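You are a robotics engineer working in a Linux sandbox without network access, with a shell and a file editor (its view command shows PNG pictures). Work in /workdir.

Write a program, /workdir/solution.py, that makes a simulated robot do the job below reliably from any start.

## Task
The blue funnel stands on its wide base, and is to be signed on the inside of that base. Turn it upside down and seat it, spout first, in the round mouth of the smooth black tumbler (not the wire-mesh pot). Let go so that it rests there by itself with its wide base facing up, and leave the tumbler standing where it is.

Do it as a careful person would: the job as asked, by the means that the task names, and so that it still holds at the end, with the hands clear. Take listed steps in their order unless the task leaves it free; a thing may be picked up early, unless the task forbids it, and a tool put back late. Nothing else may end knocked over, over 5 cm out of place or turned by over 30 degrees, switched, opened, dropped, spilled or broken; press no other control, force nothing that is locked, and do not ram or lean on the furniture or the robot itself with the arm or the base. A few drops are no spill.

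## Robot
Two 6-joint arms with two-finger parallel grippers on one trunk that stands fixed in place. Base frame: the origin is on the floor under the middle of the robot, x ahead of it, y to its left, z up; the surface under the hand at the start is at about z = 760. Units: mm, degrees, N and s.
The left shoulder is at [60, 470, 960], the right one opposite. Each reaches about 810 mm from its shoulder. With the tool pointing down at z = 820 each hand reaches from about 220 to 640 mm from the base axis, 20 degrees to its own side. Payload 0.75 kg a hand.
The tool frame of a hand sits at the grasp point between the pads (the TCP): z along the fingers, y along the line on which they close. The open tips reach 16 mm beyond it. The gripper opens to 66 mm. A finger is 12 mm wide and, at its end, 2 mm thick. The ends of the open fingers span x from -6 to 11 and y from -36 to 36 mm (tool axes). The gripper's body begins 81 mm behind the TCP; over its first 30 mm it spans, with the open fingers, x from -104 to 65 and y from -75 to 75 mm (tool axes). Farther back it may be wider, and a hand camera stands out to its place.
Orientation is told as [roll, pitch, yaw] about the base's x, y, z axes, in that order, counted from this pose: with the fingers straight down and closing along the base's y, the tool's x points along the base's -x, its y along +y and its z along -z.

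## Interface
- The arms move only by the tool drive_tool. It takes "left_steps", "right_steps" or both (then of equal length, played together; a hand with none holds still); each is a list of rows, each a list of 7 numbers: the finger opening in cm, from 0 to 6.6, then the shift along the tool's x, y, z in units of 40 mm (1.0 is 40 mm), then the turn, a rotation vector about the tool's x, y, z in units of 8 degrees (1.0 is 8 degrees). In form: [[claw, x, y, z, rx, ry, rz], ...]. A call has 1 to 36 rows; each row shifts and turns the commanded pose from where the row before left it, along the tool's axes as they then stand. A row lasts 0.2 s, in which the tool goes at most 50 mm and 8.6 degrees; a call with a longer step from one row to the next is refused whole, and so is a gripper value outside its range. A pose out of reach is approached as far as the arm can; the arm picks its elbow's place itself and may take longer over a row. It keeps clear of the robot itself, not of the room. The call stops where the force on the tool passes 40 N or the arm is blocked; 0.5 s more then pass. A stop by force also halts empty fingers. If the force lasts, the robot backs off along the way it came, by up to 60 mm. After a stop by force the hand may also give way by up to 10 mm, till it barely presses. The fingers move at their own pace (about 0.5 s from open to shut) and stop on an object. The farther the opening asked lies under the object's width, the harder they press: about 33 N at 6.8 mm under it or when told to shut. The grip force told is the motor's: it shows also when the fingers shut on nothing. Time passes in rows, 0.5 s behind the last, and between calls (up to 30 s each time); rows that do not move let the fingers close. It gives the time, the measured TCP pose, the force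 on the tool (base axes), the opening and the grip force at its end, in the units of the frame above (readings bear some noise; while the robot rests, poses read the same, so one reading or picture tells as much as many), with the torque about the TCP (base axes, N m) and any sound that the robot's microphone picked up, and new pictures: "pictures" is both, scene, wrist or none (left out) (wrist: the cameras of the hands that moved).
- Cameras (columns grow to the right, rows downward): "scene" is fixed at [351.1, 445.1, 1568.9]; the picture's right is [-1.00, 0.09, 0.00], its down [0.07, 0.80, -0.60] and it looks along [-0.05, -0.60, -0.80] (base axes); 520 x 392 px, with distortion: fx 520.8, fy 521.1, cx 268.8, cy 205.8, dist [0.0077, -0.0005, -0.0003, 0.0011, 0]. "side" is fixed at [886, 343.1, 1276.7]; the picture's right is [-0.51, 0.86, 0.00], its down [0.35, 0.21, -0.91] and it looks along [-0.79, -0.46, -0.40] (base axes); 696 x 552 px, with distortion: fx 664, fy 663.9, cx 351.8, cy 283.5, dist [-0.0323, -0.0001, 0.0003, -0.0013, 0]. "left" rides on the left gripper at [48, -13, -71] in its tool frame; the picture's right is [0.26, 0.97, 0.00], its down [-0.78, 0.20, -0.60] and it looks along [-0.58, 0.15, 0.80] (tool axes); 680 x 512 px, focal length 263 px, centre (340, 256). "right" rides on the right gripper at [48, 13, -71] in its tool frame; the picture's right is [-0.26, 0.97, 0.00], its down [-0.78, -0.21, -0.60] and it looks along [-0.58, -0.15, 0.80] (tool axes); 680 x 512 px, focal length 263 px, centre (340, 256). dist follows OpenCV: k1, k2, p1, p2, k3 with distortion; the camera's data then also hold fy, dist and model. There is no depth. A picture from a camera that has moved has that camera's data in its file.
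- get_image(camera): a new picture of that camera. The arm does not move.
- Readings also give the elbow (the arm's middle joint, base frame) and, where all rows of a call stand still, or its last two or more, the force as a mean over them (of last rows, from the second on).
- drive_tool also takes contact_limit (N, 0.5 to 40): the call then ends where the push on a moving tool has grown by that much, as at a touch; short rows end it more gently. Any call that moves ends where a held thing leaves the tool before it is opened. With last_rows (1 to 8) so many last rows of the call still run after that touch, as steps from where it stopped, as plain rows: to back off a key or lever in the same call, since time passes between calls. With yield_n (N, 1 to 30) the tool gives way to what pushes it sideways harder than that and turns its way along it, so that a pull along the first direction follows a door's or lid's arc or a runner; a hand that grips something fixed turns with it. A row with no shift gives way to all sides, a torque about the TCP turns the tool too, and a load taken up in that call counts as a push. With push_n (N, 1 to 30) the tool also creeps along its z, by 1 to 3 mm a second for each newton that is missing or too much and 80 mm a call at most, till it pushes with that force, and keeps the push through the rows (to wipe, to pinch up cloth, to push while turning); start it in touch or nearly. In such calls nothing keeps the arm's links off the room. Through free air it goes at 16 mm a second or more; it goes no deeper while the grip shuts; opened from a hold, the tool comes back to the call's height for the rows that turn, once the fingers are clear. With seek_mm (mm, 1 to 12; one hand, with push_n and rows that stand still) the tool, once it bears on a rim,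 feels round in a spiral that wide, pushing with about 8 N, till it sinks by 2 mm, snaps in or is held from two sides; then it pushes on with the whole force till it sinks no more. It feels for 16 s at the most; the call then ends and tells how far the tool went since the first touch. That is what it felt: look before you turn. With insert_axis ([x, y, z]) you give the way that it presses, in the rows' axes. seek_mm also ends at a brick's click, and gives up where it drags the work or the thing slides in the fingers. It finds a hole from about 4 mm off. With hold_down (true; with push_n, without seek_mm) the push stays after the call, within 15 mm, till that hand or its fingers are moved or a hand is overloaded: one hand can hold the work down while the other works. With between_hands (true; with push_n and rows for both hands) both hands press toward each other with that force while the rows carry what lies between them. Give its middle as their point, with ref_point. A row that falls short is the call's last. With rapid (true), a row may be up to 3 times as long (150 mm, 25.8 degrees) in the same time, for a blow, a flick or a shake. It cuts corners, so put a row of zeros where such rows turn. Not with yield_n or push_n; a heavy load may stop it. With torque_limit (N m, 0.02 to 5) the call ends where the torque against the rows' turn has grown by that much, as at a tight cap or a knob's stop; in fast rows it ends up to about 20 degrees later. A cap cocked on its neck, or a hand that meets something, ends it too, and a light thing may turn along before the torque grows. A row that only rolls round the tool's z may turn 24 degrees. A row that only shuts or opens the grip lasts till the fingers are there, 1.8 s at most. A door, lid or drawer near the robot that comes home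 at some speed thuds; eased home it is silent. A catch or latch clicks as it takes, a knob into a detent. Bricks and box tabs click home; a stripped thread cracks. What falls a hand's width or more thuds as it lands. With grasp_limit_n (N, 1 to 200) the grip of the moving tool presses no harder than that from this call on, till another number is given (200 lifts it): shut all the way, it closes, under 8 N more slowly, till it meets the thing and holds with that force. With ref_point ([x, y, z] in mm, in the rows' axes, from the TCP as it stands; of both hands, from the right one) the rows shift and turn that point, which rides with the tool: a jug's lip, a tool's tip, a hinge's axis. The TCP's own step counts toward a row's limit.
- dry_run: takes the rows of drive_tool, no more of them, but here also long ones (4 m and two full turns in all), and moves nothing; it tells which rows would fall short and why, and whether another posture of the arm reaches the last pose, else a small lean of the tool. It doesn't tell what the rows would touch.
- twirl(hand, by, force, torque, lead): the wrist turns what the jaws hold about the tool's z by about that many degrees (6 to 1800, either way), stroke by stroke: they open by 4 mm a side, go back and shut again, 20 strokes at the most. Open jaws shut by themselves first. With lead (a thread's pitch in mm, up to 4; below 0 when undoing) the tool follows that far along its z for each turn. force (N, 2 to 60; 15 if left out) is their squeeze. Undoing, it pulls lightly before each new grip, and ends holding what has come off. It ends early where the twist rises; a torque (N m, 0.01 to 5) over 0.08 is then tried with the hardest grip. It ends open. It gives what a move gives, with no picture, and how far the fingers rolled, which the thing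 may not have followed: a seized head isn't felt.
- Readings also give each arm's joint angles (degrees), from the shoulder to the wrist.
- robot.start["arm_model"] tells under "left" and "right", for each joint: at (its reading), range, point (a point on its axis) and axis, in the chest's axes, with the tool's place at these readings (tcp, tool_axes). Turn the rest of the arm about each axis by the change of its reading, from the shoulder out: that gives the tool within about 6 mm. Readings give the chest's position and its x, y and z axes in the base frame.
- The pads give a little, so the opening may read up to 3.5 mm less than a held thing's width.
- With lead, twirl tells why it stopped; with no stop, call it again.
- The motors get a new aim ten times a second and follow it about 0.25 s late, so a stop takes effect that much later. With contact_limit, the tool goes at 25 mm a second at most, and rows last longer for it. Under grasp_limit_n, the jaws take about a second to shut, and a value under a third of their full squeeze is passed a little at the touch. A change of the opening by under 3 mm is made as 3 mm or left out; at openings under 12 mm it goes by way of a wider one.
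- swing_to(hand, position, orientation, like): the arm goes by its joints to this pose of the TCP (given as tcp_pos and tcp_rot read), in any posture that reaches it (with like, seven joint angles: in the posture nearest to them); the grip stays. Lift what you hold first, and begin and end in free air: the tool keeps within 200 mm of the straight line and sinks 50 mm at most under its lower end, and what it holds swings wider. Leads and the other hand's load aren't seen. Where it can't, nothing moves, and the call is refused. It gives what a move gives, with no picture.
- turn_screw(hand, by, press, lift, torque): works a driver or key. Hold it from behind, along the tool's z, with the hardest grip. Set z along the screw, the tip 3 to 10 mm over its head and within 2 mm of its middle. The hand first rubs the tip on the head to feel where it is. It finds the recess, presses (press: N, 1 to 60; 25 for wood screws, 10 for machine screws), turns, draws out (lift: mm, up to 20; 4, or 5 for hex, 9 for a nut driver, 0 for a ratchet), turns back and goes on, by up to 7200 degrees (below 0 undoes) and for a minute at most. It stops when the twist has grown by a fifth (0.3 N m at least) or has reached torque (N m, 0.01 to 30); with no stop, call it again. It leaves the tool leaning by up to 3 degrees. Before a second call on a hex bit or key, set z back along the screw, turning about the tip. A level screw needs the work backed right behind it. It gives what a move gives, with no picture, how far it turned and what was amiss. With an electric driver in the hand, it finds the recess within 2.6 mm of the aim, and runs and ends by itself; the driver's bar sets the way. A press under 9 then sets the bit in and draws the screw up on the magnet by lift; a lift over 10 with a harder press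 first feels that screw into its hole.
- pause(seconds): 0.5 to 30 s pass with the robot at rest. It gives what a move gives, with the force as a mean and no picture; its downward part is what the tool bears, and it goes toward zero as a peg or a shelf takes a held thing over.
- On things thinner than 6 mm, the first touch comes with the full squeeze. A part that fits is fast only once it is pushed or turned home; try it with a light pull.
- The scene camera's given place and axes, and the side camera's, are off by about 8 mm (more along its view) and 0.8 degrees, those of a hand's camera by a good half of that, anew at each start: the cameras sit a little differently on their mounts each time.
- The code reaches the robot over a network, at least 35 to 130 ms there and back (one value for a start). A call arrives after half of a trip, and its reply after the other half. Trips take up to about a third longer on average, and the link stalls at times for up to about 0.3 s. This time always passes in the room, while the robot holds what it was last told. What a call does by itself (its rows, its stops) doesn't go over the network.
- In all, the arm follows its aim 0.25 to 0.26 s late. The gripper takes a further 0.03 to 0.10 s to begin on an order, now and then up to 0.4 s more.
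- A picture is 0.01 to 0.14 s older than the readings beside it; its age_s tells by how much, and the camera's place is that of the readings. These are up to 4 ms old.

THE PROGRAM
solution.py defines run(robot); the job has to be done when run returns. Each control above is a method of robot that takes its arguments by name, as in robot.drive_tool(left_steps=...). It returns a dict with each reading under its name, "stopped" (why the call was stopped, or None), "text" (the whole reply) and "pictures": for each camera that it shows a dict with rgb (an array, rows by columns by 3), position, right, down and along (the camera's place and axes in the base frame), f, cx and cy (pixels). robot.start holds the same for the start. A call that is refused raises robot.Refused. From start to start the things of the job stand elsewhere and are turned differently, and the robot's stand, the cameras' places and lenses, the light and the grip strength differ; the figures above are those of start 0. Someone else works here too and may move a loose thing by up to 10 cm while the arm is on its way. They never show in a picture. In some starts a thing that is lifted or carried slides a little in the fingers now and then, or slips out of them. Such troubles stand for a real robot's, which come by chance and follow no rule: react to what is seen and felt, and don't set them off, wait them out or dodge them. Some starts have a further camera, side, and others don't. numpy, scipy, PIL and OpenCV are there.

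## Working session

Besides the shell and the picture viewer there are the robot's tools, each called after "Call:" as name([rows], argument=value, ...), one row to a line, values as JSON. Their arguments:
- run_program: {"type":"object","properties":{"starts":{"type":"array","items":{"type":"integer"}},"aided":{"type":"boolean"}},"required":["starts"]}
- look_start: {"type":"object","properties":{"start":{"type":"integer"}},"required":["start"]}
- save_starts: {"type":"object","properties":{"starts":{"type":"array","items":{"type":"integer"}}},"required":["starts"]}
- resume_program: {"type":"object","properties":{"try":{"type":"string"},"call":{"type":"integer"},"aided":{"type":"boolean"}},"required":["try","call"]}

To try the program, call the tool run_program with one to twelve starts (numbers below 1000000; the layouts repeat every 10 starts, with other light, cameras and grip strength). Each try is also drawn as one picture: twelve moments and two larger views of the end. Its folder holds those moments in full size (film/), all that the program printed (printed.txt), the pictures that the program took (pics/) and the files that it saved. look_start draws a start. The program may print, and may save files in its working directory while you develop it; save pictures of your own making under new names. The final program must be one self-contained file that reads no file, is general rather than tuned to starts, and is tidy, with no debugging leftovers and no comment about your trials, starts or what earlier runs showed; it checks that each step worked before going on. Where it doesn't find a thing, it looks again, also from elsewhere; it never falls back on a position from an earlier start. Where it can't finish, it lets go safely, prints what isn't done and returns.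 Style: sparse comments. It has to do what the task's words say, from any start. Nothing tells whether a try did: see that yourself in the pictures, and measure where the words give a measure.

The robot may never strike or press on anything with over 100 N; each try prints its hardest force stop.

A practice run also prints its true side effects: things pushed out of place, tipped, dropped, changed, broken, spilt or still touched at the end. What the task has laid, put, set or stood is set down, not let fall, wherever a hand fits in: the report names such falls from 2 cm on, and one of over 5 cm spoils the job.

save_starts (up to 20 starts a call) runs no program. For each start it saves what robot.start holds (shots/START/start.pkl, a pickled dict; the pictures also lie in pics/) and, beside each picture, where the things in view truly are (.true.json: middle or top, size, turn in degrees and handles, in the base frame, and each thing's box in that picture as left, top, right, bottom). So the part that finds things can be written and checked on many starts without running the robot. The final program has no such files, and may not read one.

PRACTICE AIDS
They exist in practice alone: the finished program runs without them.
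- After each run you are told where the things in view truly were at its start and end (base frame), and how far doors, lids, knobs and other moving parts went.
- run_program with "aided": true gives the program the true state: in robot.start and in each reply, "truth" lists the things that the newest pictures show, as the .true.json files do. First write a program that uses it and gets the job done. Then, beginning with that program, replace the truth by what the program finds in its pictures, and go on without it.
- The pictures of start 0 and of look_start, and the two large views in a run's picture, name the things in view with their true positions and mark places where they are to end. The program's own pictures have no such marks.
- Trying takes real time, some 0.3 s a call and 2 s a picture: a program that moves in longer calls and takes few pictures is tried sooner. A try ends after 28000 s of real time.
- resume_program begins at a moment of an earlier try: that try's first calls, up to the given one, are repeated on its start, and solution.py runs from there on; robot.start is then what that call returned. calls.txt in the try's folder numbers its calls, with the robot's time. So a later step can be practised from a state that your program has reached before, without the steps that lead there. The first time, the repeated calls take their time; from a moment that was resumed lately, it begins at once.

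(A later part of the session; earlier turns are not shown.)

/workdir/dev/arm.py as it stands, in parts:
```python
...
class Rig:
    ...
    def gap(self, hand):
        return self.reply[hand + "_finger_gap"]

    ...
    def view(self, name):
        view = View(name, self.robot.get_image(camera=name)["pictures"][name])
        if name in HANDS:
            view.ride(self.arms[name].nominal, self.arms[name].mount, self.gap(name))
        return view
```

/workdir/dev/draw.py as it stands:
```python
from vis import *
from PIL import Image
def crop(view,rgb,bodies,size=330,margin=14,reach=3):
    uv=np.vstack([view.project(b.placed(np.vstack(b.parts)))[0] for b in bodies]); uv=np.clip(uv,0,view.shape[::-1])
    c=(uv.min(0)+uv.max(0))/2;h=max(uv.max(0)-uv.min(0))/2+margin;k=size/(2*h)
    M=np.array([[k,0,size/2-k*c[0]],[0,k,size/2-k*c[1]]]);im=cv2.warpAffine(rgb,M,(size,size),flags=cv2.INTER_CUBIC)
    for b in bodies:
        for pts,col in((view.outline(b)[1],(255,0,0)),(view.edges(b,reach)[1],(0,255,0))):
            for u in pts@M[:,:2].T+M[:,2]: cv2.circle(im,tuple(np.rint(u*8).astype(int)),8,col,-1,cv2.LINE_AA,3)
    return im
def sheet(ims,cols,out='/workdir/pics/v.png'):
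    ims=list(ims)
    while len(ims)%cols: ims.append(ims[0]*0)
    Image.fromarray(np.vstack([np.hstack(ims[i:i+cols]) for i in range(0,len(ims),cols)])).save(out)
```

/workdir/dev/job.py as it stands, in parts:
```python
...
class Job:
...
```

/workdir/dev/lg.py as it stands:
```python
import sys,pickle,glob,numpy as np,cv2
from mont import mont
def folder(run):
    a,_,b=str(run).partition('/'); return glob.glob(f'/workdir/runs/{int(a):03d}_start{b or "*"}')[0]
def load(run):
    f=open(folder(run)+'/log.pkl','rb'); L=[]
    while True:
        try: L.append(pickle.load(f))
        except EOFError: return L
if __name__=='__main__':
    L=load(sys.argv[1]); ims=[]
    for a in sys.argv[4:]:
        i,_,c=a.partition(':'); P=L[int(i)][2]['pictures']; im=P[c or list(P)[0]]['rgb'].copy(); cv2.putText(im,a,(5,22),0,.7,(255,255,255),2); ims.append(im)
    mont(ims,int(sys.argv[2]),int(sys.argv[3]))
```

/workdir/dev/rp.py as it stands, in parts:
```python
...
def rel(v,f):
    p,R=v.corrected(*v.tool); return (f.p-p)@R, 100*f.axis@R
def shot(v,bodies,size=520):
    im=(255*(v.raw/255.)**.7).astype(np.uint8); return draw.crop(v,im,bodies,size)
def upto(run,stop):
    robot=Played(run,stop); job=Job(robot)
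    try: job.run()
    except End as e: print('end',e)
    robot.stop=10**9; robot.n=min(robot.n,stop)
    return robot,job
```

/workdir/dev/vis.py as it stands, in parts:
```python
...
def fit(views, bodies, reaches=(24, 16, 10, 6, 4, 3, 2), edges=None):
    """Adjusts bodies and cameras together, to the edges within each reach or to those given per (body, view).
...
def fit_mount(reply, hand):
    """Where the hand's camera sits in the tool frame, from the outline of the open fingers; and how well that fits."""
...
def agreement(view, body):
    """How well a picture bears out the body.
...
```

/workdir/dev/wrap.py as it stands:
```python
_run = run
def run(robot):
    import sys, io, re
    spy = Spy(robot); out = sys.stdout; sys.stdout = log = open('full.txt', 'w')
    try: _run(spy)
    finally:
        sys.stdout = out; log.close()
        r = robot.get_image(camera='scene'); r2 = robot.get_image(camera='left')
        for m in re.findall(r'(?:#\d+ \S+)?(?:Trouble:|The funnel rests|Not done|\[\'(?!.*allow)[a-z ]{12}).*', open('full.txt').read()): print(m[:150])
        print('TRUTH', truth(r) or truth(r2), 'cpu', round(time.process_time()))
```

View /workdir/pics/v.png

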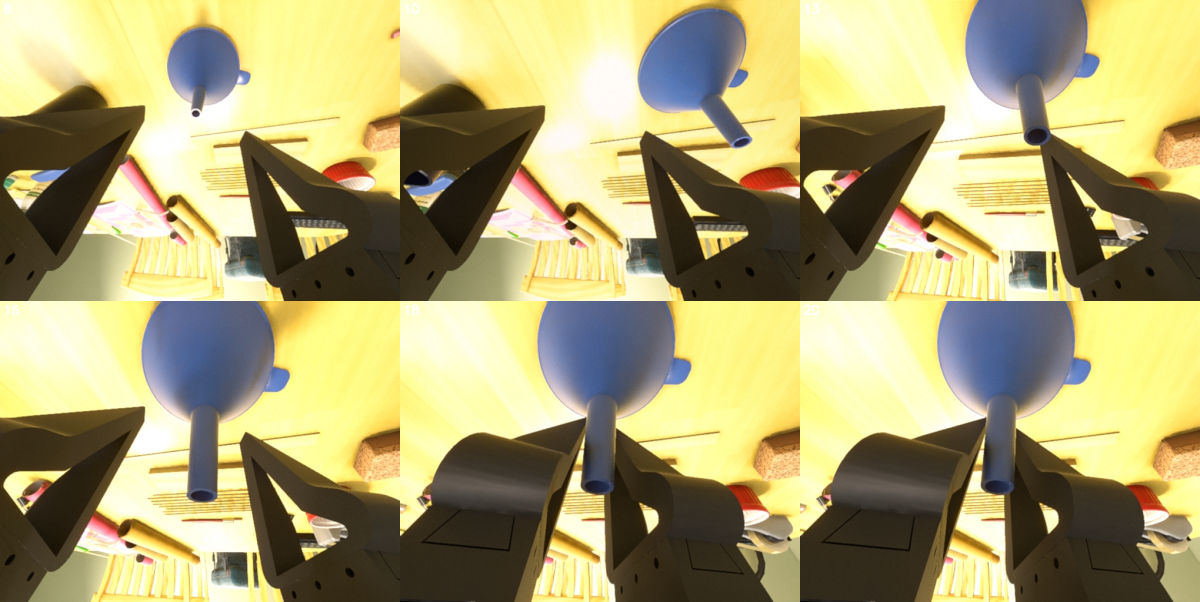

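```bash
cd /workdir/dev; cat > t8.py <<'E'
from rp import *
import rp,io,contextlib
ims=[]
def watch(run,stop,show=()):
    old=Job.follow
    def follow(s,view,guesses,reaches=(40,90)):
        try: old(s,view,guesses,reaches); ok=1
        except Trouble: ok=0; raise
        finally:
            f=s.funnel; p,a=rel(view,f); a=a/100
            if not ok: f=copy.copy(guesses[0]); fit([view],[f],(10,6,4,3,2)); p,a=rel(view,f); a=a/100
            n=s.rig.robot.n
            print(run,n,view.name,ok,'pad',p+a*96,'axis',a*57.3,np.array(agreement(view,f))*100,s.rig.gap(view.name),file=sys.stderr)
            if n in show: ims.append(shot(view,[f],400))
    Job.follow=follow
    with contextlib.redirect_stdout(io.StringIO()): robot,job=upto(run,stop)
    Job.follow=old
    print('mount',job.rig.arms['left'].mount[0],fit_mount(robot.start,'left')[1],file=sys.stderr)
if __name__=='__main__':
    watch('11/655',24,(16,18,22)); watch('10/5',18,(14,16,18)); watch('11/988',18)
    draw.sheet(ims,3)
E
rm ../pics/v.png; python t8.py; grep -m3 " l n" ../runs/010_start5/full.txt | cut -c1-100
```

```text
  #6 t9.4 l n9 p[499. 174. 966.] q[34. 29. 67.  0. 74.  0.] F[-18.  11.  -4.] gap 65.9/0.3  
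  #9 t11.9 l n7 p[514. 182. 915.] q[33. 32. 73. -3. 64.  0.] F[ 3. -3.  6.] gap 65.9/0.0  
  #11 t13.8 l n5 p[514. 185. 884.] q[33. 34. 75. -4. 61.  1.] F[-2.  3.  4.] gap 65.9/0.0  11/655 7 left 1 pad [-13.4   2.2 118.8] axis [ -8.3  -2.3 -56.6] [70.3 69.  91.6] 66.0
11/655 8 left 1 pad [-13.4   2.2 118.7] axis [ -8.3  -2.2 -56.6] [76.5 75.  93.3] 66.0
11/655 10 left 1 pad [ 21.1 101.6  58.1] axis [-12.3   1.6 -55.9] [73.5 69.  99.6] 66.0
11/655 13 left 1 pad [20.8 11.6 22.4] axis [ -8.8  -1.4 -56.6] [41.6 56.9 93.9] 66.0
11/655 16 left 1 pad [ 4.6 -0.1  1.9] axis [-10.2  -0.  -56.4] [54.7 65.  95.2] 66.0
11/655 18 left 0 pad [11.3 -4.  -0.5] axis [ -9.3  -0.3 -56.5] [26.5 44.3 93.2] 11.8
11/655 20 left 1 pad [10.1 -3.5  0.8] axis [-10.2   0.1 -56.4] [26.8 48.2 93.4] 11.7
11/655 22 left 1 pad [11.4 -4.  -0. ] axis [ -8.7  -0.3 -56.6] [28.7 49.3 94.6] 11.7
11/655 24 left 1 pad [12.4 -3.7  0.2] axis [ -9.6  -0.5 -56.5] [31.8 56.6 89.8] 10.7
mount [ 44.7 -14.8 -62.8] 586.3058032689783
10/5 7 left 1 pad [  7.6  22.5 109.5] axis [ -9.2  -3.4 -56.5] [91.7 90.5 99.6] 65.9
10/5 8 left 1 pad [  7.6  22.5 109.6] axis [ -9.2  -3.5 -56.5] [93.  91.8 99.6] 65.9
10/5 10 left 1 pad [10.2  1.5 57.3] axis [-10.8  -0.5 -56.3] [74.2 91.6 99.7] 65.9
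10/5 12 left 1 pad [ 1.2 -1.5 27.6] axis [-10.    0.4 -56.4] [83.2 93.3 99.9] 65.9
10/5 14 left 1 pad [ 2.8 -0.7 -1. ] axis [ -9.4   0.1 -56.5] [ 82.4  94.1 100. ] 65.9
10/5 16 left 1 pad [ 2.8 -0.4 -1.3] axis [ -9.3   0.2 -56.5] [61.4 88.  99.9] 16.9
10/5 18 left 1 pad [ 2.9 -0.4 -1.4] axis [ -9.1   0.1 -56.6] [59.2 84.4 99.9] 16.9
mount [ 46.2 -10.6 -63.7] 632.5853539166249
11/988 7 left 1 pad [  7.4  -5.2 111.3] axis [  1.    0.2 -57.3] [ 94.9  94.9 100. ] 65.9
11/988 8 left 1 pad [  7.6  -5.2 111.1] axis [  1.1   0.2 -57.3] [ 94.9  94.9 100. ] 65.9
11/988 10 left 1 pad [ 1.  -4.7 53.5] axis [ -0.   -0.4 -57.3] [ 95.4  94.5 100. ] 65.9
11/988 12 left 1 pad [ 3.4  1.4 32.6] axis [ -0.7  -0.4 -57.3] [ 96.8  95.5 100. ] 65.9
11/988 14 left 1 pad [ 3.4  0.1 -0.2] axis [  0.3   0.1 -57.3] [ 95.4  95.1 100. ] 65.9
11/988 16 left 1 pad [ 3.  -0.3 -1.2] axis [  0.3   0.3 -57.3] [ 74.4  93.1 100. ] 16.6
11/988 18 left 1 pad [ 2.9 -0.3 -1. ] axis [  0.7   0.2 -57.3] [ 75.   93.8 100. ] 16.6
mount [ 46.7 -13.1 -72.6] 531.851582842576
```

View /workdir/pics/v.png

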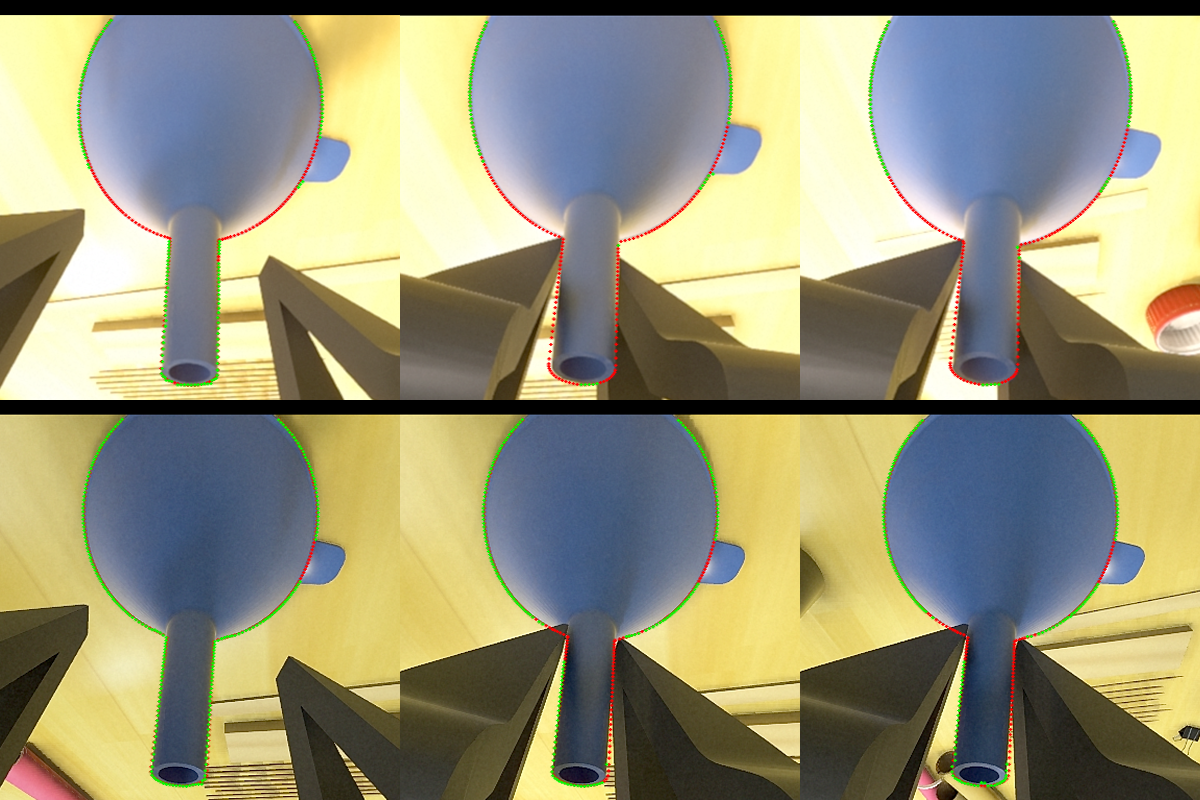

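```bash
cd /workdir/dev; wc -l vis.py arm.py job.py dbg.py wrap.py; cat vis.py
```

```text
  478 vis.py
  150 arm.py
  463 job.py
   24 dbg.py
   10 wrap.py
 1125 total
"""Turns the blue funnel over, by passing it from hand to hand, and seats it in the black tumbler.

Units are mm and radians, in the base frame. Things are found by fitting their outlines to the pictures.
"""
import copy
import itertools

import cv2
import numpy as np
from scipy import ndimage
from scipy.spatial.transform import Rotation as Rot

DEG = np.pi / 180
UP = np.array([0.0, 0.0, 1.0])
TOOL_DOWN = np.diag([-1.0, 1.0, -1.0])
HANDS = ("left", "right")
TABLE = 760.0

# (radius, height) of the funnel on its wide base: rim, rim band, neck, tip.
FUNNEL = [(57.5, 0.0), (57.3, 4.2), (7.8, 72.7), (5.8, 125.0)]
TUMBLER = [(31.0, 0.0), (36.5, 125.0)]
MOUTH = 34.3
SEAT = 166.0  # height of the seated funnel's wide base over the table
# Corners on the outline of a finger, and rough solids around all of it; y counts from the pad.
FINGER = [(7.7, 0.2, 16.5), (-2.2, 0.2, 16.5), (-18.6, 4.5, -31), (7.7, 1.9, 16.5), (14.6, 15.2, -16)]
FINGER_BULK = [[(x, y, 17.5) for x in (-3, 9) for y in (-1, 3)] + [(x, y, -50) for x in (-27, 25) for y in (4, 32)],
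               [(x, y, z) for x in (-27, 23) for y in (4, 30) for z in (-42, -95)]]


# ---------------------------------------------------------------- geometry

def unit(v):
    v = np.asarray(v, float)
    return v / (np.linalg.norm(v, axis=-1, keepdims=True) + 1e-12)


def norm(v):
    return float(np.linalg.norm(v))


def turn(rotvec):
    return Rot.from_rotvec(rotvec).as_matrix()


def rotvec(R):
    return Rot.from_matrix(R).as_rotvec()


def angle(a, b):
    return float(np.arccos(np.clip(unit(a) @ unit(b), -1, 1)))


def swing(a, b):
    """The shortest rotation that takes direction a to direction b."""
    return turn(unit(np.cross(a, b)) * angle(a, b))


def across(v, axis):
    return unit(v - axis * (v @ axis))


def heading(azimuth):
    return np.array([np.cos(azimuth), np.sin(azimuth), 0.0])


def frame(z, y=None):
    z = unit(z)
    y = across(np.eye(3)[np.argmin(abs(z))] if y is None else np.asarray(y, float), z)
    return np.stack([np.cross(y, z), y, z], 1)


def lathe(profile, n=72):
    a = np.linspace(0, 2 * np.pi, n, endpoint=False)
    rings = [np.stack([r * np.cos(a), r * np.sin(a), np.full(n, h)], 1) for r, h in profile]
    return np.vstack(rings)


def fingers(corners, gap):
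    return [(np.array(corners, float) + [0, gap / 2, 0]) * [1, side, 1] for side in (-1, 1)]


def tool_pose(reply, hand):
    R = Rot.from_euler("xyz", reply[hand + "_tcp_rot"], degrees=True).as_matrix()
    return np.array(reply[hand + "_tcp_pos"], float), R @ TOOL_DOWN


# ---------------------------------------------------------------- vision

class Body:
    """Convex parts with a pose, and how far that pose may be off: shifts in base axes, turns in its own."""

    def __init__(self, parts, colour, p, R, slack, profile=None, hole=None):
        self.parts, self.colour = parts, colour
        self.p, self.R, self.slack = np.array(p, float), R, np.array(slack, float)
        self.profile, self.hole = profile, hole

    @property
    def axis(self):
        return self.R[:, 2]

    def placed(self, V):
        return V @ self.R.T + self.p

    def screens(self, eye, P):
        """Which points the body's wall hides from the eye."""
        radii, heights = np.array(self.profile).T
        ray = (P[:, None] + unit(eye - P)[:, None] * np.arange(1, 240, 3.0)[:, None] - self.p) @ self.R
        outside = np.hypot(ray[..., 0], ray[..., 1]) > np.interp(ray[..., 2], heights, radii)
        beside = (ray[..., 2] > -2) & (ray[..., 2] < heights[-1] + 2)
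        return ((outside[:, 1:] != outside[:, :-1]) & beside[:, 1:]).any(1)


FUNNEL_PARTS = [lathe(FUNNEL[:3]), lathe(FUNNEL[2:], 24)]
TUMBLER_PARTS = [lathe(TUMBLER)]


def make_funnel(p, axis, standing=False):
    """p is the middle of the wide base; the axis runs from there to the spout's tip."""
    slack = [60, 60, 0.5, 1e-3, 1e-3, 1e-4] if standing else [40, 40, 40, 15 * DEG, 15 * DEG, 1e-4]
    return Body(FUNNEL_PARTS, "blue", p, frame(axis), slack, FUNNEL)


def make_tumbler(p):
    slack, mouth = [60, 60, 0.5, 1e-3, 1e-3, 1e-4], lathe([(MOUTH, TUMBLER[1][1])])
    return Body(TUMBLER_PARTS, "dark", [p[0], p[1], TABLE], np.eye(3), slack, TUMBLER, mouth)


class View:
    """A picture and its camera, whose pose is corrected by a shift and a spin about a pivot."""

    def __init__(self, name, picture):
        self.name = name
        self.given = (np.array(picture["position"], float),
                      frame(picture["along"], picture["down"]))
        self.focal = np.array([picture["f"], picture.get("fy", picture["f"])], float)
        self.centre = np.array([picture["cx"], picture["cy"]], float) - 0.5
        self.dist = picture.get("dist")
        self.pivot, self.slack = self.given[0], np.array([8.0] * 3 + [0.6 * DEG] * 3)
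        self.error = self.prior = np.zeros(6)
        self.tool = None
        self.screen = {}  # for a body's colour, the other body that may hide parts of it

        self.rgb = rgb = cv2.GaussianBlur(np.asarray(picture["rgb"], np.float32), (0, 0), 0.7)
        r, g, b = rgb[..., 0], rgb[..., 1], rgb[..., 2]
        self.shape = r.shape
        self.value = rgb.max(2)
        blueness = (b - r) / (b + r + 30)
        labels, _ = ndimage.label((blueness > 0.055) & (b > g) & (b > 32))
        self.blue = np.isin(labels, np.unique(labels[(blueness > 0.17) & (b > g + 8) & (labels > 0)]))
        self.dark = (self.value < 90) & (self.value - rgb.min(2) < 45) & ~self.blue
        sheen = ndimage.binary_dilation(self.blue, iterations=7) & (blueness > -0.08) & ~self.dark
        self.bluish = self.blue | (sheen & (self.value < 200))
        self.dull = self.blue | ((r < 175) & (r - b < 60))
        self.hidden = np.zeros(self.shape, bool)

    def ride(self, nominal, mount, gap):
        """Puts the camera on a hand, whose read pose is only roughly true."""
        R = self.given[1] @ nominal[1].T
        p = self.given[0] - R @ nominal[0]
        self.tool = (p, R)
        self.given = (p + R @ mount[0], R @ mount[1])
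        self.pivot, self.slack = p, np.array([8.0] * 3 + [3.5 * DEG] * 3)
        bulk = [V for corners in FINGER_BULK for V in fingers(corners, gap)]
        self.hidden = self.silhouette(Body(bulk, "dark", p, R, np.zeros(6))) & (self.value < 115) & ~self.blue
        self.hidden = ndimage.binary_dilation(self.hidden, iterations=2)

    def pinned(self):
        """This view, with its correction taken as known."""
        view = copy.copy(self)
        view.prior, view.slack = self.error, self.slack / 100
        return view

    def corrected(self, p, R):
        spin = turn(self.error[3:])
        return self.pivot + self.error[:3] + spin @ (p - self.pivot), spin @ R

    def project(self, P):
        p, R = self.corrected(*self.given)
        d = (P - p) @ R
        depth = d[..., 2]
        xy = d[..., :2] / np.maximum(depth, 2)[..., None]
        if self.dist is not None:
            k1, k2, p1, p2, k3 = self.dist
            x, y = xy[..., 0], xy[..., 1]
            s = np.minimum(x * x + y * y, 1.5)
            xy = xy * (1 + s * (k1 + s * (k2 + s * k3)))[..., None] + np.stack(
                [2 * p1 * x * y + p2 * (s + 2 * x * x), p1 * (s + 2 * y * y) + 2 * p2 * x * y], -1)
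        return np.clip(xy, -40, 40) * self.focal + self.centre, depth

    def at_height(self, uv, z):
        p, R = self.corrected(*self.given)
        ray = R @ np.append((uv - self.centre) / self.focal, 1)
        return p + ray * (z - p[2]) / ray[2] if ray[2] * (z - p[2]) > 0 else None

    def contains(self, uv, margin=1):
        return np.all((uv > margin) & (uv < np.array(self.shape[::-1]) - 1 - margin), axis=-1)

    def pick(self, image, uv):
        col = np.clip(np.rint(uv[..., 0]).astype(int), 0, self.shape[1] - 1)
        row = np.clip(np.rint(uv[..., 1]).astype(int), 0, self.shape[0] - 1)
        return image[row, col]

    def hulls(self, body, parts):
        found = []
        for V in parts:
            uv, depth = self.project(body.placed(V))
            if depth.max() > 10:
                order = cv2.convexHull(uv.astype(np.float32), returnPoints=False)[:, 0]
                found.append((V[order], uv[order], depth[order]))
        return found

    def silhouette(self, body):
        mask = np.zeros(self.shape, np.uint8)
        for _, uv, _ in self.hulls(body, body.parts):
            cv2.fillConvexPoly(mask, np.rint(uv * 8).astype(np.int32), 1, shift=3)
        return mask > 0

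    def outline(self, body, step=4.0):
        """Points of the body on its outline, with their outward normals and the length each stands for."""
        hulls, rows = self.hulls(body, body.parts), [np.zeros((0, 8))]
        holes = [] if body.hole is None else self.hulls(body, [body.hole])
        for k, (V, uv, depth) in enumerate(hulls + holes):
            edge = np.roll(uv, -1, 0) - uv
            length = np.linalg.norm(edge, axis=1)
            count = np.clip(np.ceil(length / step), 1, 80).astype(int) * (np.minimum(depth, np.roll(depth, -1)) > 10)
            i = np.repeat(np.arange(len(V)), count)
            s = (np.arange(len(i)) - np.repeat(np.cumsum(count) - count, count) + 0.5) / count[i]
            X = V[i] + s[:, None] * (np.roll(V, -1, 0)[i] - V[i])
            at = self.project(body.placed(X))[0]
            normal = unit(edge[i][:, ::-1] * [1, -1])
            keep = self.contains(at, 4)
            for _, other, _ in hulls[:k] + hulls[k + 1:]:
                out = unit((np.roll(other, -1, 0) - other)[:, ::-1] * [1, -1])
                beyond = ((at + normal) @ out.T - (other * out).sum(1)).max(1)
                keep &= beyond > 0.5 if k < len(hulls) else beyond < -4
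            rows.append(np.column_stack([X, at, normal, length[i] / count[i]])[keep])
        rows = np.vstack(rows)
        if body.colour in self.screen:
            rows = rows[~self.screen[body.colour].screens(self.corrected(*self.given)[0], body.placed(rows[:, :3]))]
        return rows[:, :3], rows[:, 3:5], rows[:, 5:7], rows[:, 7]

    def edges(self, body, reach):
        """Seeks the body's edge within reach of each outline point."""
        X, at, normal, length = self.outline(body)
        if not len(X):
            return X, at, normal, length
        t = np.arange(-reach - 4, reach + 4.1, 0.5)
        uv = at[:, None] + normal[:, None] * t[None, :, None]
        line = cv2.remap(self.rgb, uv.astype(np.float32), None, cv2.INTER_LINEAR, borderMode=cv2.BORDER_REPLICATE)
        inner = lambda a, px=2.5: np.roll(a, int(2 * px), 1)
        outer = lambda a, px=3.0: np.roll(a, -int(2 * px), 1)
        step = outer(line, 1) - inner(line, 1)
        blue, value = self.pick(self.blue, uv), line.max(2)
        if body.colour == "blue":
            slope = np.linalg.norm(step, axis=2) / 1.5
            good = inner(self.pick(self.dull, uv)) & ~outer(blue) & (inner(blue) | (step[..., 0] > 0) | (outer(value) < 30))
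            worth = np.where(inner(blue), 1.0, 0.7)
        else:
            slope = step[..., :2].mean(2)
            good = (inner(value) < 0.72 * outer(value, 1.5)) & (inner(value, 4) < 135) & ~outer(blue) & ~inner(blue)
            worth = 1.0
        free = self.contains(uv) & ~self.pick(self.hidden, uv)
        good &= inner(free) & outer(free) & (abs(t) <= reach)
        good &= (slope > 10) & (slope >= inner(slope, 0.5)) & (slope > outer(slope, 0.5))
        good &= np.linalg.norm(step, axis=2) > 0.36 * np.linalg.norm(outer(line, 4) - inner(line, 4), axis=2)
        best = np.argmax(good * worth * np.sqrt(abs(slope)) / (1 + (t / reach) ** 2), axis=1)
        rows = np.arange(len(X))
        a, b, c = (slope[rows, np.clip(best + k, 0, len(t) - 1)] for k in (-1, 0, 1))
        offset = t[best] + 0.25 * (a - c) / np.minimum(a - 2 * b + c, -1e-6)
        ok = good[rows, best]
        return X[ok], (at + normal * offset[:, None])[ok], normal[ok], length[ok]


def fit(views, bodies, reaches=(24, 16, 10, 6, 4, 3, 2), edges=None):
    """Adjusts bodies and cameras together, to the edges within each reach or to those given per (body, view).

    Returns the length of outline that an edge meets, per body and view.
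    """
    priors = [(b.p.copy(), b.R.copy()) for b in bodies]
    pairs = list(edges or np.ndindex(len(bodies), len(views)))
    first_view, first_bias = 6 * len(bodies), 6 * (len(bodies) + len(views))
    slack = np.concatenate([x.slack for x in bodies + views] + [np.full(len(pairs), 0.3)])
    bias, met = np.zeros(len(pairs)), np.zeros((len(bodies), len(views)))
    for reach in reaches:
        found = [edges[i, j] if edges else views[j].edges(bodies[i], reach) for i, j in pairs]
        for _ in range(3):
            state = [np.append(b.p - p, rotvec(R.T @ b.R)) for b, (p, R) in zip(bodies, priors)]
            H = np.diag(slack ** -2)
            g = H @ np.concatenate(state + [v.error - v.prior for v in views] + [bias])
            for k, ((i, j), (X, target, normal, length)) in enumerate(zip(pairs, found)):
                body, view = bodies[i], views[j]
                P = body.placed(X)
                uv, depth = view.project(P)
                r = ((uv - target) * normal).sum(1) + bias[k]
                pull = np.column_stack([normal * view.focal, -(normal * (uv - view.centre)).sum(1)])
                pull = pull @ view.corrected(*view.given)[1].T / np.maximum(depth, 10)[:, None]
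                J = np.column_stack([pull, np.cross(X, pull @ body.R), -pull,
                                     -np.cross(P - view.pivot - view.error[:3], pull), np.ones(len(r))])
                scale = max(0.5, reach / 4)
                w = length / 10 / (scale ** 2 + r ** 2)
                at = np.r_[6 * i:6 * i + 6, first_view + 6 * j:first_view + 6 * j + 6, first_bias + k]
                H[np.ix_(at, at)] += J.T @ (J * w[:, None])
                g[at] += J.T @ (w * r)
                met[i, j] = length[abs(r) < 1.2].sum()
            step = -np.linalg.solve(H, g)
            for i, body in enumerate(bodies):
                body.p, body.R = body.p + step[6 * i:6 * i + 3], body.R @ turn(step[6 * i + 3:6 * i + 6])
            for j, view in enumerate(views):
                view.error = view.error + step[first_view + 6 * j:first_view + 6 * j + 6]
            bias = bias + step[first_bias:]
    return met


def nominal_mount(reply, hand):
    p, R = tool_pose(reply, hand)
    picture = reply["pictures"][hand]
    return (picture["position"] - p) @ R, R.T @ frame(picture["along"], picture["down"])


def fit_mount(reply, hand):
    """Where the hand's camera sits in the tool frame, from the outline of the open fingers; and how well that fits."""
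    view = View(hand, reply["pictures"][hand])
    view.given = nominal_mount(reply, hand)
    view.pivot, view.slack = view.given[0], np.array([5.0] * 3 + [0.35 * DEG] * 3)
    pair = Body(fingers(FINGER, reply[hand + "_finger_gap"]), "dark", np.zeros(3), np.eye(3), [1e-3] * 3 + [1e-5] * 3)
    best = (0.0, view.given)
    for guess in (0, -10, 10):
        view.error = np.append(guess * view.given[1][:, 2], np.zeros(3))
        met = fit([view], [pair], (26, 18, 12, 8, 5, 3, 2)).sum()
        if met > best[0]:
            best = (met, view.corrected(*view.given))
    return best[1], best[0]


def best_shift(view, body, reach):
    """The shift in pixels, within reach, that lays the body's silhouette best on its colour."""
    if body.colour == "blue":
        score = view.blue * 1.0 - ~(view.bluish | view.dark | view.hidden)
    else:
        score = np.where(view.hidden | view.blue, 0.0, np.where(view.value < 110, 1.0, -1.0))
    shape = view.silhouette(body)
    if shape.sum() < 50:
        return np.zeros(2)
    rim = ndimage.binary_dilation(shape, iterations=6)
    rows, cols = ndimage.find_objects(rim * 1)[0]
    stencil = shape * 1.0 - (rim & ~shape) * (body.colour == "dark") * 2.0
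    window = np.pad(score, reach)[rows.start:rows.stop + 2 * reach, cols.start:cols.stop + 2 * reach]
    match = cv2.matchTemplate(window.astype(np.float32), stencil[rows, cols].astype(np.float32), cv2.TM_CCORR)
    dv, du = np.mgrid[-reach:reach + 1, -reach:reach + 1]
    k = np.argmax(match - 0.04 * shape.sum() * np.hypot(du, dv) / reach)
    return np.array([du.flat[k], dv.flat[k]], float)


def aim_view(view, body, reach):
    """Turns the camera so that the body is expected about where it shows."""
    du, dv = best_shift(view, body, reach) / view.focal
    p, R = view.corrected(*view.given)
    depth = view.project(body.p + 50 * body.axis)[1]
    ray = unit(body.p + 50 * body.axis - p)
    moved = unit(ray + (R @ [du, dv, 0]) * depth / norm(body.p + 50 * body.axis - p))
    spin = swing(moved, ray) @ turn(view.error[3:])
    view.error = np.append(p - view.pivot - spin @ (view.given[0] - view.pivot), rotvec(spin))


def slide_body(view, body, reach):
    """Slides the body at its height to about where it shows."""
    middle = body.p + 45 * body.axis
    there = view.at_height(view.project(middle)[0] + best_shift(view, body, reach), middle[2])
    if there is not None:
        body.p = body.p + there - middle


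def agreement(view, body):
    """How well a picture bears out the body.

    Gives the share of the whole outline that an edge meets, that share of the outline in sight,
    and the share of the area that has a fitting colour.
    """
    points, at, _, whole = view.outline(body)
    X, target, normal, length = view.edges(body, 2)
    met = length[abs(((view.project(body.placed(X))[0] - target) * normal).sum(1)) < 1.3].sum()
    corners = view.project(body.placed(np.vstack(body.parts)))[0].astype(np.float32)
    around = cv2.arcLength(cv2.convexHull(corners), True)
    shape = ndimage.binary_erosion(view.silhouette(body), iterations=2) & ~view.hidden
    if body.colour in view.screen:
        shape &= ~view.silhouette(view.screen[body.colour])
    if body.colour == "blue":
        right = view.dull if (shape & view.blue).sum() > 0.3 * (shape & ~view.dark).sum() else view.blue
    else:
        right = view.bluish | (view.value < 170)
        whole = whole * (points[:, 2] > 45)  # lower down the glossy wall mirrors the table
    in_sight = whole[~view.pick(view.hidden, at)].sum()
    return met / max(around, 1), met / max(in_sight, 1), (shape & right).sum() / max(shape.sum(), 40)


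def borne_out(view, body):
    whole, in_sight, area = agreement(view, body)
    return whole > 0.25 and in_sight > 0.47 and area > 0.85


def on_table(p):
    return 180 < p[0] < 850 and abs(p[1]) < 750


def tumbler_guesses(view):
    """Places on the table where a dark shape like the tumbler's shows."""
    grid = np.stack(np.meshgrid(np.arange(220, 800, 8.0), np.arange(-700, 700, 8.0), [TABLE]), -1)[:, :, 0]
    away = unit((grid - view.given[0]) * [1, 1, 0])
    side = np.cross(UP, away)
    (r0, _), (r1, top) = TUMBLER
    probes = [(a, top, 1) for a in range(-90, 91, 30)] + [(a, 0, -1) for a in (140, 180, 220)]
    probes += [(a, h, 0) for a in (-90, 90) for h in (25, 50, 75, 100)]
    score = np.zeros(grid.shape[:2])
    for a, h, lift in probes:
        out, r = away * np.cos(a * DEG) + side * np.sin(a * DEG), r0 + (r1 - r0) * h / top
        (u, depth), (v, _) = (view.project(grid + out * (r + d) + UP * (h + 0.5 * d * lift)) for d in (-7, 8))
        inside, outside = view.pick(view.value, u), view.pick(view.value, v)
        score += view.contains(u) & (depth > 50) & ~view.pick(view.hidden, u) & (inside < np.minimum(135, 0.72 * outside))
    for h in (top, 0.7 * top):
        score *= view.pick(view.value, view.project(grid + UP * h)[0]) < 80
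    peaks = (score == ndimage.maximum_filter(score, 9)) & (score >= 0.5 * len(probes))
    guesses = []
    for p in grid[peaks][np.argsort(-score[peaks])]:
        if all(norm(p - q) > 40 for q in guesses):
            guesses.append(p)
    return guesses[:4]


def mouth_is_black(view, tumbler):
    uv = view.project(tumbler.placed(lathe([(8, 125), (16, 125), (24, 125)], 24)))[0]
    seen = view.contains(uv) & ~view.pick(view.hidden | view.bluish, uv)
    return seen.sum() < 12 or np.percentile(view.pick(view.value, uv[seen]), 90) < 60


def funnel_guesses(view):
    """Resting poses of the funnel, on its base or on its side, that might explain each blue patch."""
    (rim, _), (tip, length) = FUNNEL[0], FUNNEL[-1]
    dip = np.arctan2(rim - tip, length)
    labels, _ = ndimage.label(view.blue)
    sizes = np.bincount(labels.ravel())[1:]
    for k in np.argsort(-sizes)[:4]:
        p = view.at_height(np.array(ndimage.center_of_mass(labels == k + 1))[::-1], TABLE + 35)
        if p is None or not on_table(p) or sizes[k] * (view.project(p)[1] / view.focal[0]) ** 2 < 2000:
            continue
        yield make_funnel([p[0], p[1], TABLE], UP, standing=True)
        for azimuth in np.arange(12) * 30 * DEG:
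            axis = heading(azimuth) * np.cos(dip) - UP * np.sin(dip)
            lying = make_funnel(np.append(p[:2] - 25 * axis[:2], TABLE + rim * np.cos(dip)), axis)
            lying.R, lying.slack = frame(axis, UP), np.array([60, 60, 3, 3 * DEG, 30 * DEG, 1e-4])
            yield lying


def detect(view, colour):
    """The funnel or the tumbler that this picture shows best, if it shows one, with a score."""
    guesses = funnel_guesses(view) if colour == "blue" else map(make_tumbler, tumbler_guesses(view))
    best = (0.0, None)
    for body in guesses:
        trial = copy.copy(view)
        for reach in (30, 10):
            slide_body(trial, body, reach)
        fit([trial], [body], (12, 8, 5, 3, 2))
        outline, _, area = agreement(trial, body)
        if outline > max(0.5, best[0]) and area > 0.9 and (colour == "blue" or mouth_is_black(trial, body)):
            best = (outline, body)
            if outline > 0.85:
                break
    return best


def tab_direction(view, funnel):
    """Which way the flat tab stands out from the rim."""
    body = ndimage.binary_dilation(view.silhouette(funnel), iterations=1)
    score = np.where(body | view.hidden, 0.4, np.where(view.bluish, 1.0, 0.3 * view.dull))
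    patch = np.array([(r, s, 1.0) for r in (62, 66, 70, 74) for s in (-7, 0, 7)])
    spins = [turn(a * UP) for a in np.arange(72) * 5 * DEG]
    uv = view.project(funnel.placed(np.array([patch @ S.T for S in spins])))[0]
    best = np.argmax(np.where(view.contains(uv), view.pick(score, uv), 0.4).mean(1))
    return funnel.R @ spins[best][:, 0]
```

```bash
cd /workdir/dev; cat arm.py; cat dbg.py wrap.py mk.sh
```

```text
# ---------------------------------------------------------------- arms

OUT_OF_REACH = 1000.0


class Arm:
    """One arm's kinematics, and what it was last told."""

    def __init__(self, name, start):
        model = start["arm_model"][name]
        chest, axes = np.array(start["chest position"], float), np.array(start["chest axes"], float)
        self.name = name
        self.used = [i for i, a in enumerate(model["axis"]) if np.any(a)]
        self.axes = unit(np.array(model["axis"])[self.used] @ axes)
        self.points = np.array(model["point"])[self.used] @ axes + chest
        self.zero = np.array(model["at"])[self.used] * DEG
        self.range = np.array(model["range"])[self.used] * DEG
        tool = np.array(model["tool_axes"]) @ axes
        self.tool = (np.array(model["tcp"]) @ axes + chest, frame(tool[2], tool[1]))
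        self.shoulder = self.points[1]
        self.aim = tool_pose(start, name)
        self.opening = min(66.0, start[name + "_finger_gap"])
        self.nominal = self.mount = nominal_mount(start, name)

    def forward(self, q):
        R, t, axes, points = np.eye(3), np.zeros(3), [], []
        for axis, point, step in zip(self.axes, self.points, turn(self.axes * (q - self.zero)[:, None])):
            axes.append(R @ axis)
            points.append(R @ point + t)
            R, t = R @ step, t + R @ (point - step @ point)
        p = R @ self.tool[0] + t
        return p, R @ self.tool[1], np.vstack([np.cross(axes, p - np.array(points)).T, 200 * np.array(axes).T])

    def inverse(self, pose, q):
        for _ in range(12):
            p, R, J = self.forward(q)
            miss = np.append(pose[0] - p, 200 * rotvec(pose[1] @ R.T))
            if norm(miss) < 1:
                break
            q = q + np.clip(np.linalg.solve(J.T @ J + 100 * np.eye(6), J.T @ miss), -0.4, 0.4)
        return q, norm(miss)

    def strain(self, poses, q):
        """How near a way comes to joint limits, full stretch or a straight wrist."""
        worst = miss = 0.0
        for pose in poses:
            q, miss = self.inverse(pose, q)
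            room = np.minimum(q - self.range[:, 0], self.range[:, 1] - q) / DEG
            if miss > 15 or room.min() < 0:
                return OUT_OF_REACH
            tight = np.append((25 - room) / 10, [(70 - q[2] / DEG) / 18, (30 - abs(q[4]) / DEG) / 10])
            worst = max(worst, float((np.maximum(0, tight) ** 2).sum()))
        return worst if miss < 3 else OUT_OF_REACH


def way(start, goal, mm=50.0, deg=15.0, ref=np.zeros(3)):
    """Poses from start to goal, on which the tool's point ref goes straight."""
    (p0, R0), (p1, R1) = start, goal
    spin = rotvec(R1 @ R0.T)
    a, b = p0 + R0 @ ref, p1 + R1 @ ref
    n = int(max(1, np.ceil((norm(b - a) + norm(spin) * norm(ref)) / mm), np.ceil(norm(spin) / (deg * DEG))))
    poses = []
    for s in np.arange(1, n + 1) / n:
        R = turn(s * spin) @ R0
        poses.append((a + s * (b - a) - R @ ref, R))
    return poses


def route(start, goals, **steps):
    return [pose for a, b in zip([start] + goals, goals) for pose in way(a, b, **steps)]


class Trouble(Exception):
    """A step did not work."""


class Rig:
    """The robot: moves by poses, and hands out views."""

    def __init__(self, robot):
        self.robot, self.reply = robot, robot.start
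        self.arms = {hand: Arm(hand, robot.start) for hand in HANDS}
        self.cameras = list(robot.start["pictures"])
        self.fixed = [name for name in robot.start["pictures"] if name not in HANDS]

    def pose(self, hand):
        return tool_pose(self.reply, hand)

    def joints(self, hand):
        return np.array(self.reply[hand + "_joint angles"])[self.arms[hand].used] * DEG

    def gap(self, hand):
        return self.reply[hand + "_finger_gap"]

    def strain(self, hand, goals, ref=np.zeros(3)):
        arm = self.arms[hand]
        return arm.strain(route(arm.aim, goals, ref=ref), self.joints(hand))

    def easiest(self, hand, options, ref=np.zeros(3)):
        """Of (cost, goals) options, the goals that suit the arm best."""
        best = (OUT_OF_REACH, None)
        for cost, goals in sorted(options, key=lambda option: option[0]):
            if cost < best[0]:
                cost += self.strain(hand, goals, ref)
                best = min(best, (cost, goals), key=lambda option: option[0])
        if best[1] is None:
            raise Trouble(f"out of the {hand} arm's reach")
        return best[1]

    def play(self, hand, poses, rest):
        arm = self.arms[hand]
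        poses = poses + [poses[-1] if poses else arm.aim] * rest
        for first in range(0, len(poses), 36):
            rows = []
            for p, R in poses[first:first + 36]:
                shift, spin = (p - arm.aim[0]) @ arm.aim[1] / 40, rotvec(arm.aim[1].T @ R) / (8 * DEG)
                rows.append([round(float(x), 5) for x in (arm.opening / 10, *shift, *spin)])
                arm.aim = (p, R)
            self.reply = self.robot.drive_tool(**{hand + "_steps": rows})
            if self.reply["stopped"] or "out of reach" in self.reply["text"]:
                arm.aim = self.pose(hand)
                break
        if self.reply["stopped"]:
            raise Trouble(f"the {hand} arm stopped: {self.reply['stopped']}")

    def go(self, hand, goals, mm=30.0, deg=6.5, ref=np.zeros(3)):
        self.play(hand, route(self.arms[hand].aim, goals, mm=mm, deg=deg, ref=ref), 1)

    def nudge(self, hand, shift, spin=np.eye(3), mm=10.0, run_up=np.zeros(3)):
        """Moves the command by a shift and a turn in base axes, so that the joints' lag carries over."""
        p, R = self.arms[hand].aim
        before = [(p + shift - run_up, spin @ R)] * 2 if run_up.any() else []
        self.go(hand, before + [(p + shift, spin @ R)], mm, 4.0)

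    def swing_to(self, hand, pose):
        rot = Rot.from_matrix(pose[1] @ TOOL_DOWN).as_euler("xyz", degrees=True)
        self.reply = self.robot.swing_to(hand=hand, position=pose[0].tolist(), orientation=rot.tolist())
        self.arms[hand].aim = self.pose(hand)

    def grip(self, hand, opening):
        self.arms[hand].opening = opening
        self.play(hand, [], 2)

    def view(self, name):
        view = View(name, self.robot.get_image(camera=name)["pictures"][name])
        if name in HANDS:
            view.ride(self.arms[name].nominal, self.arms[name].mount, self.gap(name))
        return view


# ---- development only
import pickle, time
np.set_printoptions(precision=1, suppress=True, linewidth=200)
class Spy:
    def __init__(s, robot):
        s.r = robot; s.start = robot.start; s.Refused = robot.Refused; s.n = 0
        s.f = open('log.pkl', 'wb'); pickle.dump(('start', {}, robot.start), s.f)
    def __getattr__(s, name):
        def call(**kw):
            r = getattr(s.r, name)(**kw); s.n += 1
            pickle.dump((name, kw, r), s.f); s.f.flush()
            for h in HANDS:
                if h + '_steps' in kw and name == 'drive_tool':
                    print(f"  #{s.n} t{r['t']} {h[0]} n{len(kw[h+'_steps'])} p{np.array(r[h+'_tcp_pos']).round()} q{np.array(r[h+'_joint angles'])[[0,1,3,4,5,6]].round()} F{np.array(r[h+'_force']).round()} gap {r[h+'_finger_gap']}/{r[h+'_grasp_force']}", r['stopped'] or '', [l for l in r['text'].split('\n') if not l.startswith(('left_','right_','chest','t:')) and 'allow a turn' not in l] or '')
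            if name == 'get_image': print(f"  #{s.n} {kw['camera']}", end='')
            return r
        return call
def truth(r, name='funnel'):
    for t in r.get('truth', []):
        if t['name'] == name: return {k: v for k, v in t.items() if k in ('centre', 'yaw', 'tilt', 'foot_top_z')}

def DEBUG(*a): pass
_run = run
def run(robot):
    import sys, io, re
    spy = Spy(robot); out = sys.stdout; sys.stdout = log = open('full.txt', 'w')
    try: _run(spy)
    finally:
        sys.stdout = out; log.close()
        r = robot.get_image(camera='scene'); r2 = robot.get_image(camera='left')
        for m in re.findall(r'(?:#\d+ \S+)?(?:Trouble:|The funnel rests|Not done|\[\'(?!.*allow)[a-z ]{12}).*', open('full.txt').read()): print(m[:150])
        print('TRUTH', truth(r) or truth(r2), 'cpu', round(time.process_time()))
cd /workdir/dev; cat vis.py arm.py job.py dbg.py wrap.py > ../solution.py; python -m py_compile ../solution.py && echo built
```

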